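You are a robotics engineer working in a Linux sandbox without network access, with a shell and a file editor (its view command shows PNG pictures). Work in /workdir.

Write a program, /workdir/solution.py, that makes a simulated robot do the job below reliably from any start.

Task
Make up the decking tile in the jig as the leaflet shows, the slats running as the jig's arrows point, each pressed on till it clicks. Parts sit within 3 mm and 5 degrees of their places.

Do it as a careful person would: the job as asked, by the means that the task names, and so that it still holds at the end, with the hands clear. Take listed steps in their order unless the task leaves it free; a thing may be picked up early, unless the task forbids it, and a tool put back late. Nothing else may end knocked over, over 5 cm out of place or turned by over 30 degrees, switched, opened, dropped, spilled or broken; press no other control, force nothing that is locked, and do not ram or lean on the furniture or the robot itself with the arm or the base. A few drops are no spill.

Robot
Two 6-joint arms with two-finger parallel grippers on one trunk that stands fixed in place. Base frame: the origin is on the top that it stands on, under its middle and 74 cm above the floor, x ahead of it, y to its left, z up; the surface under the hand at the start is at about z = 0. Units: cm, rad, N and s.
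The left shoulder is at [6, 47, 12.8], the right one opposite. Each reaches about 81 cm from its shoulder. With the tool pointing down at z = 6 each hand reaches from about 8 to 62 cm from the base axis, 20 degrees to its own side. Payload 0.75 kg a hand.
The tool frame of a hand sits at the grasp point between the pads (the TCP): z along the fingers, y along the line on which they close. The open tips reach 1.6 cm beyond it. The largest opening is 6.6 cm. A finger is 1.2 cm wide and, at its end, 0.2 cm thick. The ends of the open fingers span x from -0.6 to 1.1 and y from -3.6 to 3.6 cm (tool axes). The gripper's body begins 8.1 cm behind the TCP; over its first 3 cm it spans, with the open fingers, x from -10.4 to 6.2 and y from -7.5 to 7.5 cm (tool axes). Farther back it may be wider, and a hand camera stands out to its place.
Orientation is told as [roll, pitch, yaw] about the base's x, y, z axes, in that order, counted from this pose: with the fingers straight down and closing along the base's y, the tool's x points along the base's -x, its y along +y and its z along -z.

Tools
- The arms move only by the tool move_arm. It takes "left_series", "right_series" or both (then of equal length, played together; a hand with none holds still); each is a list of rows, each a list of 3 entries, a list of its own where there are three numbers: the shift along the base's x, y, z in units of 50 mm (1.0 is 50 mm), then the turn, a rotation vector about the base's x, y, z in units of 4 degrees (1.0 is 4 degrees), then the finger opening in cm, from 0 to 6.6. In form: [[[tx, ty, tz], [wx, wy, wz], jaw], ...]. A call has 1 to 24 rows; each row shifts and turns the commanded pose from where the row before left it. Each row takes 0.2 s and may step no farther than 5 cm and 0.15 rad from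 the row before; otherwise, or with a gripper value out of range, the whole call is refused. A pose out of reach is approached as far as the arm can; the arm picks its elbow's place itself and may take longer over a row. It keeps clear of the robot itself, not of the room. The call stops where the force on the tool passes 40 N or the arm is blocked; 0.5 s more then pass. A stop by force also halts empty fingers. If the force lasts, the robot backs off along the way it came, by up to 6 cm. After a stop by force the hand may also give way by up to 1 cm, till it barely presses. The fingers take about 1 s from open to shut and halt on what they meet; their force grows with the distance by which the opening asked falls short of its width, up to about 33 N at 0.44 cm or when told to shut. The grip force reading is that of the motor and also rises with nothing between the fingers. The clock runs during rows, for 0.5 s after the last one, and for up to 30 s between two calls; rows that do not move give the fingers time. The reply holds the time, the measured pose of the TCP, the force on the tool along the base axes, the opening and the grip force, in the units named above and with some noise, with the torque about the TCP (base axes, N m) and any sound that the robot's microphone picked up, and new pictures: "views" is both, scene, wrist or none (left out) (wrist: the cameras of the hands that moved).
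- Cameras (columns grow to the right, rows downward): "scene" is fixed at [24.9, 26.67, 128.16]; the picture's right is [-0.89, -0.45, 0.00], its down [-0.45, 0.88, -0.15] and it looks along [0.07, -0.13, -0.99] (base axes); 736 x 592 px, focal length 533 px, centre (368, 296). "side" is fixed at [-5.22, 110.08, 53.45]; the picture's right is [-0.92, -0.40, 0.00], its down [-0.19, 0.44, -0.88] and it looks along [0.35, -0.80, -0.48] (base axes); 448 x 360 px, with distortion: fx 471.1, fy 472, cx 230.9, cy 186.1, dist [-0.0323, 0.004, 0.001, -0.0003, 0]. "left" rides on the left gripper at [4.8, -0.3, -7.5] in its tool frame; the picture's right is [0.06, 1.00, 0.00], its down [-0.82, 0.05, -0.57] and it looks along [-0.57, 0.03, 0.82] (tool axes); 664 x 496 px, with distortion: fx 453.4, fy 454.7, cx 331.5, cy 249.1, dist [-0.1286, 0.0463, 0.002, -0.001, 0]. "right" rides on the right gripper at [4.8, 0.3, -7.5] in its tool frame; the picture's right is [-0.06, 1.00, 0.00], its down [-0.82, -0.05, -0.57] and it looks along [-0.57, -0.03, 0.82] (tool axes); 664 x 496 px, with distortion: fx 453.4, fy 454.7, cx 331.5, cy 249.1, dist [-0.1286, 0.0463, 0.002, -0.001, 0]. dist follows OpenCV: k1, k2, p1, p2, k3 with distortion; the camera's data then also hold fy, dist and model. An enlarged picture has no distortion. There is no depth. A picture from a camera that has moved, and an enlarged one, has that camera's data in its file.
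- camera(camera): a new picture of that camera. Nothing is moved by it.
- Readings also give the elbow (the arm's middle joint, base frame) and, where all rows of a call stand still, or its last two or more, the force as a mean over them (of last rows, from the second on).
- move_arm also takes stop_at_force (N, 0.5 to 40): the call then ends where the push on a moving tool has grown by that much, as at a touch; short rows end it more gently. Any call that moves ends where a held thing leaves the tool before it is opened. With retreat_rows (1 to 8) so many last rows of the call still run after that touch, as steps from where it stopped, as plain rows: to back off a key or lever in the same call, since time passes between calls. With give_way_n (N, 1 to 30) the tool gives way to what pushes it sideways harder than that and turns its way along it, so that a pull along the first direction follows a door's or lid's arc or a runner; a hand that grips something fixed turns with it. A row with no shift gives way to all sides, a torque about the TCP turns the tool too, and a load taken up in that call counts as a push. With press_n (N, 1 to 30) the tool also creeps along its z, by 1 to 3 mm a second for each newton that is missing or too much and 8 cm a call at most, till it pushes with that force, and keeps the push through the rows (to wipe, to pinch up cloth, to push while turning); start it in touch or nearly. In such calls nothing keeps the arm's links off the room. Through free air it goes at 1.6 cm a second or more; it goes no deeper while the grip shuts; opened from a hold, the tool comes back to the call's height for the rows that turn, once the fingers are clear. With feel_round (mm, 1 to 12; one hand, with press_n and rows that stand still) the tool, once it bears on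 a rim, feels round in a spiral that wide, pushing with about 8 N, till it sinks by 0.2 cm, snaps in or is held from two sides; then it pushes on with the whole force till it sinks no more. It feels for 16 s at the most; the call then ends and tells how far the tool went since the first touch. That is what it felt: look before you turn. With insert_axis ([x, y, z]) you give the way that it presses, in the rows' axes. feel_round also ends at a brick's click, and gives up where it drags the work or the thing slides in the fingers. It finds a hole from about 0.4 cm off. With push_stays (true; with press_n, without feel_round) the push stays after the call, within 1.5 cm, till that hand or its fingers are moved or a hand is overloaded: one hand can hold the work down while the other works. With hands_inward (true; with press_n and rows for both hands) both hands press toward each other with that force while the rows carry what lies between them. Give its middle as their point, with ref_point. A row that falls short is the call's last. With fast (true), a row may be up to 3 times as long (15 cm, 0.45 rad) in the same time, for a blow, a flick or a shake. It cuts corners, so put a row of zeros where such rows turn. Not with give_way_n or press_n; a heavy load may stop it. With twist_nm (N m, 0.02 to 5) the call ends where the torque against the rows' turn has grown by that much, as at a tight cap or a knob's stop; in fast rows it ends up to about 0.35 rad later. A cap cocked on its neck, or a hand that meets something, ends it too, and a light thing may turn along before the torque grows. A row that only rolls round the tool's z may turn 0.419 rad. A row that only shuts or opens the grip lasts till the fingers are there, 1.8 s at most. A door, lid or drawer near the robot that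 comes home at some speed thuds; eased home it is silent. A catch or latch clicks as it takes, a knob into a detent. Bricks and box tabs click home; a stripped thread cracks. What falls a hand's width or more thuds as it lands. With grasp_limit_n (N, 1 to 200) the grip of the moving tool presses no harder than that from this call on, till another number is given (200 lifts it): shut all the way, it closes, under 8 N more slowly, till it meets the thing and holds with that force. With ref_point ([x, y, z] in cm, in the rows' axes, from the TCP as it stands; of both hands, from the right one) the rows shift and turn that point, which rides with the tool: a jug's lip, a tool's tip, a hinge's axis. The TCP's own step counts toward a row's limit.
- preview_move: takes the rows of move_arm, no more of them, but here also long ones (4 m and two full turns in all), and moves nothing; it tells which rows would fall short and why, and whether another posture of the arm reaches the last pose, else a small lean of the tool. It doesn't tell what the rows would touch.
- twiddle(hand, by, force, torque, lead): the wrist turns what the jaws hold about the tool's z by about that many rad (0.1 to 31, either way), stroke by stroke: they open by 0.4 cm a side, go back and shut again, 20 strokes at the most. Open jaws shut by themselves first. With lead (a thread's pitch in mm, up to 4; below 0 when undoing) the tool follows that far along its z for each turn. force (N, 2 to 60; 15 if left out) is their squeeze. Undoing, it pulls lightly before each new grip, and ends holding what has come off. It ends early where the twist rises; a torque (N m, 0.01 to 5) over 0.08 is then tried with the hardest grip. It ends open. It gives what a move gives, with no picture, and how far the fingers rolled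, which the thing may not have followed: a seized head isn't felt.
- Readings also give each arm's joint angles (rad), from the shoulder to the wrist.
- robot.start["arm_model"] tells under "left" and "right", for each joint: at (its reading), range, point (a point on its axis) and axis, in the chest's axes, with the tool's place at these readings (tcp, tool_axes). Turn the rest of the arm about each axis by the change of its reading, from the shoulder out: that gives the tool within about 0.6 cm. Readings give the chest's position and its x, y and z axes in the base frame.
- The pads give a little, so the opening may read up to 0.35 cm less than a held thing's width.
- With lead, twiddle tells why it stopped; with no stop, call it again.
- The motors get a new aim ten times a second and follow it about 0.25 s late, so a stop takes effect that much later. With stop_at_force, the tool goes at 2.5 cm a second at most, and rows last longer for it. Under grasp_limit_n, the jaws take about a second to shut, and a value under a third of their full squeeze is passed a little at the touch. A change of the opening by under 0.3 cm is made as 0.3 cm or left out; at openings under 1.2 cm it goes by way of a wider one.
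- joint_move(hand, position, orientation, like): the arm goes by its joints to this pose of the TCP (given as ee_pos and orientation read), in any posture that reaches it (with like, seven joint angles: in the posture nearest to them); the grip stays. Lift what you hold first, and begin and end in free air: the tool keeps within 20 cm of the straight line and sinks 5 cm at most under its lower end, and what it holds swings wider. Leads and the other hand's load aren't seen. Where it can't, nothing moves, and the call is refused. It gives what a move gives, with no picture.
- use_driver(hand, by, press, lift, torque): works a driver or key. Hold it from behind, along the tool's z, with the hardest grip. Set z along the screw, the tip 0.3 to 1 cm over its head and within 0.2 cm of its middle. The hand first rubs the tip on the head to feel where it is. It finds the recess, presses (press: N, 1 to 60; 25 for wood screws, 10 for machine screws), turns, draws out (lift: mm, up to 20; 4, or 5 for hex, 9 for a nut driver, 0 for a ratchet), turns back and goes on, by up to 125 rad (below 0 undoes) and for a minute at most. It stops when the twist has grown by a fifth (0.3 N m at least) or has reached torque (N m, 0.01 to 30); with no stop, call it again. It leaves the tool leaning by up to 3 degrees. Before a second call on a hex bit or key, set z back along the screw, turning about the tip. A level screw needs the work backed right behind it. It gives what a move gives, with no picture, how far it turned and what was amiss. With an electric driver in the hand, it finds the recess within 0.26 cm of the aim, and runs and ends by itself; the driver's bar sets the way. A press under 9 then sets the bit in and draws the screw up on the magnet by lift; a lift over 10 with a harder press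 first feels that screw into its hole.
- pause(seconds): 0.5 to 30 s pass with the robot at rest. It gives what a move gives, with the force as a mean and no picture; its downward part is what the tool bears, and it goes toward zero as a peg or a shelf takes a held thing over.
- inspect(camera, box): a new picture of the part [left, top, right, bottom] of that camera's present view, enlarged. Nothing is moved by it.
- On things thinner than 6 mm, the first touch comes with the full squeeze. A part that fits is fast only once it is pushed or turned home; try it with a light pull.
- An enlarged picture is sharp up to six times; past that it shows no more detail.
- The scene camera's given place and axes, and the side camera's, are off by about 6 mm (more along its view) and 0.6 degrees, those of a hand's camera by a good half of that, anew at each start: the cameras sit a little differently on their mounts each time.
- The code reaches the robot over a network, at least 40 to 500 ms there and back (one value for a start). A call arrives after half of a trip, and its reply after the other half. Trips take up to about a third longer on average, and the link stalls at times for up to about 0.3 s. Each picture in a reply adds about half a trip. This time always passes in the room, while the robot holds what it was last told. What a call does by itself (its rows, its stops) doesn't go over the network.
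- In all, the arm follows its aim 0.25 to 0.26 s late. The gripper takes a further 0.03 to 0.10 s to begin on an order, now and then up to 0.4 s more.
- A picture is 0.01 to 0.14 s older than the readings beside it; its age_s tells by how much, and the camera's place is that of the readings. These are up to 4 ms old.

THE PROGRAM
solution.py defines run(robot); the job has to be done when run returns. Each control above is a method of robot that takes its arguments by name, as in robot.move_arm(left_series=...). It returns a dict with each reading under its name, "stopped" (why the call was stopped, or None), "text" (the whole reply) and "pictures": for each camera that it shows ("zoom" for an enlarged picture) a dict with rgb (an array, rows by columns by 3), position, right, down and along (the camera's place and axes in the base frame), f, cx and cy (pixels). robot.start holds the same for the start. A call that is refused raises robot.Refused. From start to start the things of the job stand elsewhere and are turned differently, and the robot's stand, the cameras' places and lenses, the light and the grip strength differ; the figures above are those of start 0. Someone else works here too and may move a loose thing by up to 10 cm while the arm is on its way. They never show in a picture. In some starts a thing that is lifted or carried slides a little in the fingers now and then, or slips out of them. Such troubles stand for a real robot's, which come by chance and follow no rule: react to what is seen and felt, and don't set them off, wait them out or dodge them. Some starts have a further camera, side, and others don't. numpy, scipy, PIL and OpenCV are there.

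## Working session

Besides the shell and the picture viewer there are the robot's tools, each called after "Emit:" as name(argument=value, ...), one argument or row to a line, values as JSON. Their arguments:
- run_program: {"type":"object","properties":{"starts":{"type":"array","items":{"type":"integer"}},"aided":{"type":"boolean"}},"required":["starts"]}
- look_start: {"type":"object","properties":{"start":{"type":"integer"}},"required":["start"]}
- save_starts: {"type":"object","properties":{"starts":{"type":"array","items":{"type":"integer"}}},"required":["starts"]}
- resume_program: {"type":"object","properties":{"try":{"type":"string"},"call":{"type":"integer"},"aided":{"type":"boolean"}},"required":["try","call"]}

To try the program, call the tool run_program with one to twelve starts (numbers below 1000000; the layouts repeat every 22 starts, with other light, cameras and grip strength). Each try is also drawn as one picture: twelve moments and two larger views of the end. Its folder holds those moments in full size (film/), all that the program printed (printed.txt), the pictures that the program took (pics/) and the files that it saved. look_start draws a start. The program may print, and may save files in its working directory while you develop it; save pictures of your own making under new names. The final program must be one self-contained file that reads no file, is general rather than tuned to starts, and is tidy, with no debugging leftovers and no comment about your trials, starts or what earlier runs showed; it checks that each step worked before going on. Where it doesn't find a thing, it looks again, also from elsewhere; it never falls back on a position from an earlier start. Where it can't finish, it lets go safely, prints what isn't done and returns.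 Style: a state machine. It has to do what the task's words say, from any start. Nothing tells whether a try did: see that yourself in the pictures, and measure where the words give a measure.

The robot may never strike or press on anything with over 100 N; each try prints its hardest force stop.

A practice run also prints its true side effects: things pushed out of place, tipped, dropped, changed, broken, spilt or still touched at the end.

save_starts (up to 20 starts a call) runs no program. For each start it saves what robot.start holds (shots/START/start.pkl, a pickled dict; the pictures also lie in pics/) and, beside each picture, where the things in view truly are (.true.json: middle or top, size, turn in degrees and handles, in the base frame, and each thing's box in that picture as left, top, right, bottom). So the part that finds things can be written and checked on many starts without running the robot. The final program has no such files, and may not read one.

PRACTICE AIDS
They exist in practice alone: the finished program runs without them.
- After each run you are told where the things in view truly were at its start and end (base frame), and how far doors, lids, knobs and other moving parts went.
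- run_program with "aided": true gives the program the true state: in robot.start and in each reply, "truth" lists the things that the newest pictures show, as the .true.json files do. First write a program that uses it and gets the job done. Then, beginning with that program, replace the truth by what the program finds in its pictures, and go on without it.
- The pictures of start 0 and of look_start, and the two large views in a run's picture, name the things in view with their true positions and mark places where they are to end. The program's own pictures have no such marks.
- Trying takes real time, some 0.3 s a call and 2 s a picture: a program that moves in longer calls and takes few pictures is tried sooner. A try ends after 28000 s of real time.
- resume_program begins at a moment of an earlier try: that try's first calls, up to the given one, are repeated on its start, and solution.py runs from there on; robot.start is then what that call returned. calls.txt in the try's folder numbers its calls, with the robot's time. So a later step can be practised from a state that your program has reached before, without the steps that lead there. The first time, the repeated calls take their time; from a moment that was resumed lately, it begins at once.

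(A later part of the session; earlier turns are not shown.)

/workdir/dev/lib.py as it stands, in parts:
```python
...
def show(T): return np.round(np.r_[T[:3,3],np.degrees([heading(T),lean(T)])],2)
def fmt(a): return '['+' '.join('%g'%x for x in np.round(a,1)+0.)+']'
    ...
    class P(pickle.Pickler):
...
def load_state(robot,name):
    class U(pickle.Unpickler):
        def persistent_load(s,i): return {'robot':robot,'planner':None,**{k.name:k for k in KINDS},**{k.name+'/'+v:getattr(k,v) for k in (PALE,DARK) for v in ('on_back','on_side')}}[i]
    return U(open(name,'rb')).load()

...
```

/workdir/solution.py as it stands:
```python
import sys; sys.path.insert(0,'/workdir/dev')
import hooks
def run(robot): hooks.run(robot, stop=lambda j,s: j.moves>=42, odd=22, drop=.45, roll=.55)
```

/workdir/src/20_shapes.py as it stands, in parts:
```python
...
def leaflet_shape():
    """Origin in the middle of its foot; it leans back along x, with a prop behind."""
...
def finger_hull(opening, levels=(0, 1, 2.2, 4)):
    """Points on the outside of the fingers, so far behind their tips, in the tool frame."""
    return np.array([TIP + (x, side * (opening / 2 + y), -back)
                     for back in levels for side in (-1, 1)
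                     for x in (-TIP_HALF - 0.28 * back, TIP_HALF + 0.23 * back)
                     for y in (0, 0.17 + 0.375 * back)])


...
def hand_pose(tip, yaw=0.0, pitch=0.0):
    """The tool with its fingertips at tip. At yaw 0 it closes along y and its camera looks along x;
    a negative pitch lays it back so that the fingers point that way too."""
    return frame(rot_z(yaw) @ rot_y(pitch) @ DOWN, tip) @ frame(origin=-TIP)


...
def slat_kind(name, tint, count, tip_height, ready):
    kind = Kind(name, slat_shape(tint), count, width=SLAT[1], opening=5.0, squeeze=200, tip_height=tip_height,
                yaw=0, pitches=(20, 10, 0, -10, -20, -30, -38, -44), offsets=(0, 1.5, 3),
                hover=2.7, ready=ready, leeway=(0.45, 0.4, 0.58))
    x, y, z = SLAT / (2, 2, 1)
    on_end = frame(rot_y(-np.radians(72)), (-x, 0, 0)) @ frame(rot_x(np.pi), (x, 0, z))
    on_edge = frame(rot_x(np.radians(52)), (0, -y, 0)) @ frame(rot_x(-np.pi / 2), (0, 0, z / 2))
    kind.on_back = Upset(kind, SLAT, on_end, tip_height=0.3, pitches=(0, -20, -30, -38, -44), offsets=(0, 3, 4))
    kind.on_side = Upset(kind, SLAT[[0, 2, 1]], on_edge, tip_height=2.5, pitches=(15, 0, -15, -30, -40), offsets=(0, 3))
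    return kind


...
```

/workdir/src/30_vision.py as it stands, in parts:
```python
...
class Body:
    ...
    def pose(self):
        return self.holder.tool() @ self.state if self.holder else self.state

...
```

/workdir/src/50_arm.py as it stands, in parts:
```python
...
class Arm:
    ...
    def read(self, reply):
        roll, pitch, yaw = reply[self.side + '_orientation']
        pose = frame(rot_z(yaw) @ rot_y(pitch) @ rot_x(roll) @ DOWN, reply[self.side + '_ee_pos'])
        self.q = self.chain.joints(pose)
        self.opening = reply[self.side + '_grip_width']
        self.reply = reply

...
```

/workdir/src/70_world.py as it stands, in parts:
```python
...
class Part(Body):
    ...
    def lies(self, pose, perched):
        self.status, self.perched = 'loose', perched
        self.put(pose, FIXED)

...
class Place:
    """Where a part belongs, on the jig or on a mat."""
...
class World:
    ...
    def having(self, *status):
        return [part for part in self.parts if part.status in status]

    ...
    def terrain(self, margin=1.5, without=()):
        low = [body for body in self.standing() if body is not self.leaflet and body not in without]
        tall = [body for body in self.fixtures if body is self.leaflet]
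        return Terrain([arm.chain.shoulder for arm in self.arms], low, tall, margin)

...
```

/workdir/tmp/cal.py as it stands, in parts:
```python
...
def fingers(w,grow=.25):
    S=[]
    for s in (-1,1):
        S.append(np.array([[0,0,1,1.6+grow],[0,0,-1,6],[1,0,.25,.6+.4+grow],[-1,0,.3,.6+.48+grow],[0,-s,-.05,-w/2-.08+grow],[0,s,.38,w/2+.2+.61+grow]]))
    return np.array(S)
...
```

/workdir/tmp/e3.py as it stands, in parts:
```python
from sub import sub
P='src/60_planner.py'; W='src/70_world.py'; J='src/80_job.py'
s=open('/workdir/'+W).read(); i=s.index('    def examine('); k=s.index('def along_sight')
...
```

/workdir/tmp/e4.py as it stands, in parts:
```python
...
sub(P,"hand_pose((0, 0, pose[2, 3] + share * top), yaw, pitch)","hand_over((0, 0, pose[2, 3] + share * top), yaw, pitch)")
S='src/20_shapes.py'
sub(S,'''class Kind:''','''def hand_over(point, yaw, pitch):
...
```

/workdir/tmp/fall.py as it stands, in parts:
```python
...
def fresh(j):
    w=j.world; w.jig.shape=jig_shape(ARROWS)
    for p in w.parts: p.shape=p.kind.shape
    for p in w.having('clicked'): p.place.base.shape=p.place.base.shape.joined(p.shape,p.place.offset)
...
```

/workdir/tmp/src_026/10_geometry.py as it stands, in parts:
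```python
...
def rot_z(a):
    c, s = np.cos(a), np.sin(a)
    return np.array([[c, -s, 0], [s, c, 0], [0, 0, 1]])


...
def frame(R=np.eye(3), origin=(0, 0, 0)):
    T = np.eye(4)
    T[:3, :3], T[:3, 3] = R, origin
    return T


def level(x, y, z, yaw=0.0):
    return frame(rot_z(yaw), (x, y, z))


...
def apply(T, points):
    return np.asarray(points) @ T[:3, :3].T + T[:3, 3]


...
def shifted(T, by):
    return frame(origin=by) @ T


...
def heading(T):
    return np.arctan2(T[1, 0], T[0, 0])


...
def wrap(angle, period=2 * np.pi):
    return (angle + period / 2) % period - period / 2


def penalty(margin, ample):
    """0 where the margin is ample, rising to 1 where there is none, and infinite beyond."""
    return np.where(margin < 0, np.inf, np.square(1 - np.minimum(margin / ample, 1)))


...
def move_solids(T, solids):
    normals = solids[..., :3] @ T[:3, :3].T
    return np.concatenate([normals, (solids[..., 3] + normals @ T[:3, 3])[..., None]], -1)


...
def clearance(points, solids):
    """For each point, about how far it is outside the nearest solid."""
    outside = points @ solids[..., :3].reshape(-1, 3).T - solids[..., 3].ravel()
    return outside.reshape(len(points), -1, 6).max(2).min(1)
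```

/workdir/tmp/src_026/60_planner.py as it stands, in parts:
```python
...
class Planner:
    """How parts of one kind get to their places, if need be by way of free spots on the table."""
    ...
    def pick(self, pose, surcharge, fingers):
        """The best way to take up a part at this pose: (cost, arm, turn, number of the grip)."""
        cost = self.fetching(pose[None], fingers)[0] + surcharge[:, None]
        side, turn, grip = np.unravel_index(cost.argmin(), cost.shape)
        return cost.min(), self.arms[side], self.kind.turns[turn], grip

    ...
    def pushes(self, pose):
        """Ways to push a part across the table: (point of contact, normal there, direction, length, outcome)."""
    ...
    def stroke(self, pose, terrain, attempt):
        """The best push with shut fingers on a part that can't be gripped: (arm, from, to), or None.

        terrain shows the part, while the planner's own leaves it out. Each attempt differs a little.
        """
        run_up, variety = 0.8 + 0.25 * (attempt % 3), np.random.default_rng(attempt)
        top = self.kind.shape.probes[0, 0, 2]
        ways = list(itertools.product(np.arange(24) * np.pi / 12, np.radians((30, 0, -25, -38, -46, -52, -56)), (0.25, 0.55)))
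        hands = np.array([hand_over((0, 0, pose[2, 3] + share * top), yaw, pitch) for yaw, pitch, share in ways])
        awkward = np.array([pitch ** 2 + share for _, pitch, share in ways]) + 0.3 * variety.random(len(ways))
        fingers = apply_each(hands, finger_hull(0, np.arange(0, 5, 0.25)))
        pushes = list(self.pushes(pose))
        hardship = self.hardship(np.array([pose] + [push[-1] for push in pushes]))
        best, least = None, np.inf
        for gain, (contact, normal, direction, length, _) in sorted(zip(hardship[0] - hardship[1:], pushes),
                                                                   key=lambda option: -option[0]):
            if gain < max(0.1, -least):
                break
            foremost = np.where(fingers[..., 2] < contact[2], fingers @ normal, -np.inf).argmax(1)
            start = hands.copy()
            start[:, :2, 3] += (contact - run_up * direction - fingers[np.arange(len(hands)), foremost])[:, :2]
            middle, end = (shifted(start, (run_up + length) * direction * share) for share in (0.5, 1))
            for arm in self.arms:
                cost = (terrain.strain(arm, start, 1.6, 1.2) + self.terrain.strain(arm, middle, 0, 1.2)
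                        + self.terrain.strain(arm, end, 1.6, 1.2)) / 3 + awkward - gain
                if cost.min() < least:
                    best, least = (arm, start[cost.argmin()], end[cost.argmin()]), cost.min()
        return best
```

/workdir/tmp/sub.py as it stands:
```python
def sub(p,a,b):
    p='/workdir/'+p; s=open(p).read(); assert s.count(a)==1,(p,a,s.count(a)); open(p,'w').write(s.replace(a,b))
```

```bash
cd /workdir && cat > tmp/pushsim.py <<'E'
"""offline push sequences with an independent quasi-static contact model. usage: pushsim.py case [trials] [verbose]"""
import sys; A=sys.argv[1:]; exec(open('/workdir/tmp/fall.py').read().split('ims=[]')[0])
def simulate(pose,start,end,mu,rng):
    F=apply(start,finger_hull(0,np.arange(0,6,.1))); F=F[F[:,2]<1.8][:,:2]
    if len(F)<3: return pose
    hull=cv2.convexHull(F.astype('f4'))[:,0].astype(float); d=(end-start)[:2,3]; n=int(np.linalg.norm(d)/.04); v=d/n
    x=np.r_[pose[:2,3],heading(pose)]; c2=(12**2+3.6**2)/12*rng.uniform(.8,1.8)
    def pen(x,H):
        R=rot_z(x[2])[:2,:2]; best=None
        box_=np.array([(6,1.8),(-6,1.8),(-6,-1.8),(6,-1.8)])@R.T+x[:2]
        for nrm,h in ((R[:,0],6),(-R[:,0],6),(R[:,1],1.8),(-R[:,1],1.8)):
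            s=(H-x[:2])@nrm; k=s.argmin(); dep=h-s[k]
            if best is None or dep<best[0]: best=(dep,H[k],-nrm)
        E=np.roll(H,-1,0)-H; N=np.c_[E[:,1],-E[:,0]]/np.linalg.norm(E,axis=1)[:,None]; N*=np.sign(((H-H.mean(0))*N).sum(1))[:,None]
        for a,nrm in zip(H,N):
            s=(box_-a)@nrm; k=s.argmin()
            if -s[k]<best[0]: best=(-s[k],box_[k],nrm)
        return best
    if pen(x,hull)[0]>.15: return None
    for k in range(n):
        dep,p,nrm=pen(x,hull+v*(k+1))
        if dep<=0: continue
        r=p-x[:2]; rp=np.array([-r[1],r[0]]); M=np.eye(2)+np.outer(rp,rp)/c2; t=np.array([-nrm[1],nrm[0]])
        f=np.linalg.solve(M,nrm*dep+t*(v@t))
        if abs(f@t)>mu*(f@nrm): f=nrm+np.sign(f@t)*mu*t; f=f*dep/max((M@f)@nrm,.2)
        x+=np.r_[f,rp@f/c2]
    return level(x[0],x[1],0,x[2])
def setup(run):
    f=sorted(glob.glob('/workdir/runs/'+run+'/ck*P.pkl'),key=os.path.getmtime)[-1]
    j,_,_=load_state(None,f); w=j.world; fresh(j); w.leaflet.shape=leaflet_shape()
    p=[q for q in w.parts if q.kind.upright is DARK][0]
    for q in w.having('loose'): q.status='lost'
    mat=w.having('seated')[0]
    return w,p,[Place(DARK,m,level(0,r*SLAT_PITCH,SLAT_SEAT)) for m in w.having('seated')[:1] for r in (1,)]
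CASES={'5':('024_start5',(75.6,-14.9,110)),'4':('024_start4',(73.3,-21.8,120.7)),'19':('024_start19',(-1.8,-23.8,105)),'r':('024_start4',None)}
run,at=CASES[A[0]]; w,p,places=setup(run); res=[]; t0=time.time()
for trial in range(int(A[1])):
    rng=np.random.default_rng(trial)
    if at: true=level(at[0]+rng.normal()*.4,at[1]+rng.normal()*.4,0,np.radians(at[2]))
    else: a=rng.uniform(-.1,.35); d=rng.uniform(70,76.5); true=level(6+d*np.cos(a),-47+d*np.sin(a),0,a+np.pi/2+rng.uniform(-.6,.6))
    mu=rng.uniform(.45,.9); out='MANY'; first=fmt(show(true)[[0,1,3]])
    for k in range(1,10):
        p.lies(true@level(*rng.normal(size=2)*.15,0,rng.normal()*.01),False); T=w.terrain()
        cost=Planner(T,w.arms,DARK,places).pick(p.pose,p.surcharge,True)[0]
        if np.isfinite(cost): out='ok%d'%(k-1); break
        s=Planner(w.terrain(without=[p]),w.arms,DARK,places).stroke(p.pose,T,k)
        if s is None: out='NONE%d'%(k-1); break
        e=np.r_[rng.normal(size=2)*.2,rng.normal()*.12]; new=simulate(true,shifted(s[1],e),shifted(s[2],e),mu,rng)
        if len(A)>2: print('  ',fmt(show(true)[[0,1,3]]),'pitch %.0f yaw %.0f'%(np.degrees(np.arccos(-s[1][2,2])),np.degrees(heading(s[1]@frame(DOWN)))),fmt(apply(s[1],TIP)),fmt(apply(s[2],TIP)),'ONTOP' if new is None else '')
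        true=true if new is None else new
    res.append(out+('' if out[:2]=='ok' else first))
    if len(A)>2: print(out,fmt(show(true)[[0,1,3]]),'%.1f'%cost)
print(A[0],*res,'%.0fs'%(time.time()-t0))
E
(python tmp/pushsim.py 4 6; python tmp/pushsim.py 19 3 v) & python tmp/pushsim.py r 14; wait
```

```text
4 ok2 ok1 ok1 ok2 ok1 ok1 35s
   [-1.8 -23.8 105] pitch 52 yaw 180 [-5.7 -27.8 1.4] [2.1 -25.7 1.4] 
ok1 [3.6 -21.6 143.7] 2.2
   [-1.7 -23.5 105] pitch 52 yaw 180 [-5.6 -28 1.4] [1.2 -23.7 1.4] 
ok1 [1.6 -20.1 155.8] 2.6
   [-1.7 -24 105] pitch 52 yaw 180 [-5.8 -28.5 1.4] [1.9 -26.3 1.4] 
ok1 [2.5 -22.3 145.9] 2.5
19 ok1 ok1 ok1 12s
r ok1 NONE2[81.5 -37.1 73] ok1 ok1 ok1 NONE2[78.7 -27.5 106.1] ok2 NONE2[80.6 -33.3 119.3] NONE1[82.3 -43.4 80.2] ok2 ok1 ok2 NONE1[82.2 -46 69.4] NONE2[78.4 -25.4 128] 104s
```

```bash
cd /workdir/tmp && cat > e1.py <<'E'
from sub import sub
sub('src/60_planner.py','''            foremost = np.where(fingers[..., 2] < contact[2], fingers @ normal, -np.inf).argmax(1)
            start = hands.copy()
            start[:, :2, 3] += (contact - run_up * direction - fingers[np.arange(len(hands)), foremost])[:, :2]
''','''            tangent = np.cross(normal, (0, 0, 1))
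            face, beside = (apply(pose, self.kind.underside) - contact) @ tangent, fingers @ tangent
            facing = (fingers[..., 2] < contact[2]) & (beside > face.min()) & (beside < face.max())
            foremost = np.where(facing, fingers @ normal, -np.inf).argmax(1)
            touch = (contact - fingers[np.arange(len(hands)), foremost]) * (1, 1, 0)
            sunk = -clearance((fingers + touch[:, None]).reshape(-1, 3), solids).reshape(len(hands), -1).min(1)
            start = hands.copy()
            start[:, :3, 3] += touch - run_up * direction
''')
sub('src/60_planner.py','''/ 3 + awkward - gain''','''/ 3 + awkward + penalty(0.45 - sunk, 0.4) - gain''')
sub('src/60_planner.py','''        pushes = list(self.pushes(pose))
''','''        pushes, solids = list(self.pushes(pose)), move_solids(pose, self.kind.shape.solids)
''')
sub('src/20_shapes.py',"offsets=(0, 1.5, 3),\n                hover=2.7","offsets=(0, 1.5, 3, 4.5),\n                hover=2.7")
E
python e1.py; cd ..; (python tmp/pushsim.py 5 3 v; python tmp/pushsim.py 4 5) > tmp/o1 & python tmp/pushsim.py r 14; wait; cat tmp/o1
```

```text
Traceback (most recent call last):
  File "/workdir/tmp/pushsim.py", line 44, in <module>
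    cost=Planner(T,w.arms,DARK,places).pick(p.pose,p.surcharge,True)[0]
         ~~~~~~~~~~~~~~~~~~~~~~~~~~~~~~~~~~^^^^^^^^^^^^^^^^^^^^^^^^^
  File "/workdir/src/60_planner.py", line 177, in pick
    cost = self.fetching(pose[None], fingers)[0] + surcharge[:, None]
           ~~~~~~~~~~~~~~~~~~~~~~~~~~~~~~~~~~~~~~^~~~~~~~~~~~~~~~~~~~
ValueError: operands could not be broadcast together with shapes (2,2,35) (2,1,26) 
Traceback (most recent call last):
  File "/workdir/tmp/pushsim.py", line 44, in <module>
    cost=Planner(T,w.arms,DARK,places).pick(p.pose,p.surcharge,True)[0]
         ~~~~~~~~~~~~~~~~~~~~~~~~~~~~~~~~~~^^^^^^^^^^^^^^^^^^^^^^^^^
  File "/workdir/src/60_planner.py", line 177, in pick
    cost = self.fetching(pose[None], fingers)[0] + surcharge[:, None]
           ~~~~~~~~~~~~~~~~~~~~~~~~~~~~~~~~~~~~~~^~~~~~~~~~~~~~~~~~~~
ValueError: operands could not be broadcast together with shapes (2,2,35) (2,1,26) 
Traceback (most recent call last):
  File "/workdir/tmp/pushsim.py", line 44, in <module>
    cost=Planner(T,w.arms,DARK,places).pick(p.pose,p.surcharge,True)[0]
         ~~~~~~~~~~~~~~~~~~~~~~~~~~~~~~~~~~^^^^^^^^^^^^^^^^^^^^^^^^^
  File "/workdir/src/60_planner.py", line 177, in pick
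    cost = self.fetching(pose[None], fingers)[0] + surcharge[:, None]
           ~~~~~~~~~~~~~~~~~~~~~~~~~~~~~~~~~~~~~~^~~~~~~~~~~~~~~~~~~~
ValueError: operands could not be broadcast together with shapes (2,2,35) (2,1,26) 
```

```bash
cd /workdir && sed -i 's/    for p in w.parts: p.shape=p.kind.shape$/    for p in w.parts: p.shape=p.kind.shape; p.surcharge=np.zeros((2,len(p.kind.grips)))/' tmp/fall.py; (python tmp/pushsim.py 5 3 v; python tmp/pushsim.py 4 5) > tmp/o1 & python tmp/pushsim.py r 14; wait; cat tmp/o1
```

```text
r ok1 NONE2[81.5 -37.1 73] ok1 ok1 ok1 NONE2[78.7 -27.5 106.1] ok2 NONE2[80.6 -33.3 119.3] NONE2[82.3 -43.4 80.2] ok2 ok1 ok2 NONE2[82.2 -46 69.4] NONE2[78.4 -25.4 128] 170s
   [75.6 -15 110] pitch 52 yaw 30 [77.2 -22 1.4] [75.4 -19.6 1.4] 
NONE1 [75.1 -13.1 102] inf
   [75.7 -14.6 110] pitch 52 yaw 30 [77.2 -21.9 1.4] [75.4 -19.5 1.4] 
   [75.7 -14.6 110] pitch 56 yaw 15 [78 -21.7 1.4] [76 -19.1 1.4] 
NONE2 [75.4 -12.8 100.1] inf
   [75.7 -15.1 110] pitch 56 yaw 15 [78.1 -22.2 1.4] [75.5 -20.6 1.4] 
NONE1 [75.1 -14 98.3] inf
5 NONE1[75.6 -15 110] NONE2[75.7 -14.6 110] NONE1[75.7 -15.1 110] 41s
4 ok2 ok1 ok1 ok2 ok1 45s
```

```bash
cd /workdir && cat > tmp/t4.py <<'E'
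import sys; sys.argv=['x']; src=open('/workdir/tmp/pushsim.py').read(); exec(src[:src.index('def setup')])
D=[([7.6,-14.5,89],30,-15,[2.9,-19.4,.7],[10.6,-17.1,.7],[13.1,-12.2,104.3]),([8.8,-30.9,83],-25,150,[4.7,-26.3,.7],[12.9,-27.3,.7],[13.5,-31.7,47.7]),
([32.5,-26.2,.4],0,105,[40.1,-25.1,.4],[36.1,-28.1,.4],[29.6,-27,169.6]),([68.6,-47,74],30,165,[73.3,-47.9,.7],[65,-48.1,.7],[62,-47.1,74]),
([11.9,-13,85.6],-25,150,[7.6,-12.2,.7],[15.5,-10.4,.7],[18.5,-11.5,83.1]),([71.6,-41.5,102.6],-38,15,[76,-38.7,.8],[68.1,-40.5,.7],[66,-42.8,106.5]),
([3.3,-27.3,68.1],-38,165,[.6,-20.5,.8],[7,-25.7,.8],[6.6,-31.1,41.3]),([73.3,-21.8,120.7],-46,15,[68.7,-16.1,1.3],[70.6,-23.9,1.3],[75.8,-25.1,133.9]),
([75.8,-25.1,133.9],-52,30,[73.1,-17.6,1.4],[73.7,-22.8,1.4],[77.4,-27.7,135.3]),([77.4,-27.7,135.3],-56,30,[77.2,-20.8,1.4],[76.2,-28.5,1.4],[77.1,-32.6,141]),
([77.1,-32.6,141],-52,30,[78.1,-27.2,1.4],[73.1,-33.4,1.4],[75,-36.1,170.6]),([3.4,-16.9,99.3],-38,165,[-.7,-22.8,.7],[5,-16.7,.7],[7.9,-12.2,100])]
class R:
    def __init__(s,c): s.c=c
    def uniform(s,*a): return s.c
for c in (1,1.5,2.2,3):
  for mu in (.2,.4,.6,.8,1.1,1.6):
    e=[]
    for p,pi,ya,a,b,o in D:
        n=simulate(level(*p[:2],0,np.radians(p[2])),hand_pose(a,np.radians(ya),np.radians(pi)),hand_pose(b,np.radians(ya),np.radians(pi)),mu,R(c))
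        e.append(np.r_[n[:2,3]-o[:2],np.degrees(wrap(heading(n)-np.radians(o[2]),np.pi))] if n is not None else np.zeros(3))
    e=np.array(e); t=np.linalg.norm(e*(1,1,.07),axis=1); print(c,mu,'%.2f'%t.mean(),fmt(t))
E
python tmp/t4.py
```

```text
1 0.2 2.07 [3.7 2.2 0.5 0.7 3.3 1.9 2.5 1.8 0.3 2.8 1.5 3.7]
1 0.4 2.06 [3.7 2.1 0.5 0.5 2.6 2 2.4 1.8 1 2.8 1.5 3.7]
1 0.6 2.03 [3.7 2 0.6 0.5 2.3 2 2.4 1.8 1 2.8 1.5 3.8]
1 0.8 2.02 [3.7 1.9 0.6 0.5 2.2 2 2.4 1.8 1 2.9 1.5 3.8]
1 1.1 2.03 [3.7 1.8 0.6 0.5 2.2 2 2.4 1.8 1 2.9 1.6 3.9]
1 1.6 2.04 [3.7 1.8 0.6 0.5 2.2 2 2.4 1.8 1 3 1.7 4]
1.5 0.2 1.57 [2.7 1.4 0.5 0.6 2.7 1.5 1.5 1.7 0.2 2.2 1.1 2.8]
1.5 0.4 1.52 [2.7 1.1 0.5 0.5 2.1 1.5 1.5 1.7 0.9 2 1.1 2.7]
1.5 0.6 1.53 [2.8 1 0.6 0.5 1.8 1.5 1.5 1.7 1 2 1.2 2.8]
1.5 0.8 1.55 [2.8 0.9 0.6 0.5 1.8 1.5 1.5 1.7 1 2.2 1.2 2.9]
1.5 1.1 1.58 [2.8 0.9 0.6 0.5 1.8 1.5 1.5 1.7 1 2.4 1.2 3.1]
1.5 1.6 1.59 [2.8 0.9 0.6 0.5 1.8 1.5 1.5 1.7 1 2.4 1.2 3.2]
2.2 0.2 1.30 [1.7 0.8 0.6 0.6 2.1 1.2 0.7 1.8 0.2 2 1.4 2.3]
2.2 0.4 1.17 [1.8 0.4 0.5 0.5 1.3 1.2 0.6 1.9 0.7 1.6 1.5 2]
2.2 0.6 1.20 [1.9 0.3 0.7 0.5 1.2 1.2 0.6 1.9 1 1.6 1.5 2]
2.2 0.8 1.23 [1.9 0.2 0.7 0.5 1.2 1.2 0.6 1.9 1 1.8 1.5 2.2]
2.2 1.1 1.27 [1.9 0.2 0.7 0.5 1.2 1.2 0.6 1.9 1 2 1.5 2.4]
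2.2 1.6 1.28 [1.9 0.2 0.7 0.5 1.2 1.2 0.6 1.9 1 2.1 1.5 2.5]
3 0.2 1.24 [1.1 0.7 0.6 0.6 1.7 1.2 0.5 2 0.2 2.1 1.9 2.2]
3 0.4 1.06 [1.2 0.5 0.6 0.5 0.9 1.2 0.2 2.1 0.6 1.5 1.9 1.6]
3 0.6 1.10 [1.2 0.5 0.8 0.5 0.9 1.2 0.2 2.1 1.1 1.4 1.9 1.5]
3 0.8 1.14 [1.2 0.5 0.8 0.5 0.9 1.2 0.2 2.1 1.1 1.7 1.9 1.7]
3 1.1 1.18 [1.2 0.5 0.8 0.5 0.9 1.2 0.2 2.1 1.1 1.9 1.9 2]
3 1.6 1.18 [1.2 0.5 0.8 0.5 0.9 1.2 0.2 2.1 1.1 1.9 1.9 2]
```

```bash
cd /workdir; wc -l src/*.py dev/*.py; cat dev/dev.sh; cat dev/build.py
```

```text
   138 src/10_geometry.py
   292 src/20_shapes.py
   318 src/30_vision.py
   245 src/50_arm.py
   248 src/60_planner.py
   243 src/70_world.py
   456 src/80_job.py
     2 dev/build.py
    92 dev/ex1.py
    23 dev/ex2.py
    29 dev/expl.py
    10 dev/gather.py
   125 dev/hooks.py
    32 dev/kin.py
    45 dev/lib.py
    11 dev/ov.py
    16 dev/prev.py
    20 dev/prev2.py
    76 dev/vis.py
  2421 total
#!/bin/bash
# usage: dev.sh "kwargs for hooks.run"
printf "import sys; sys.path.insert(0,'/workdir/dev')\nimport hooks\ndef run(robot): hooks.run(robot, $1)\n" > /workdir/solution.py
import glob
open('/workdir/solution.py','w').write('\n'.join(open(f).read().rstrip('\n')+'\n' for f in sorted(glob.glob('/workdir/src/*.py'))))
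```

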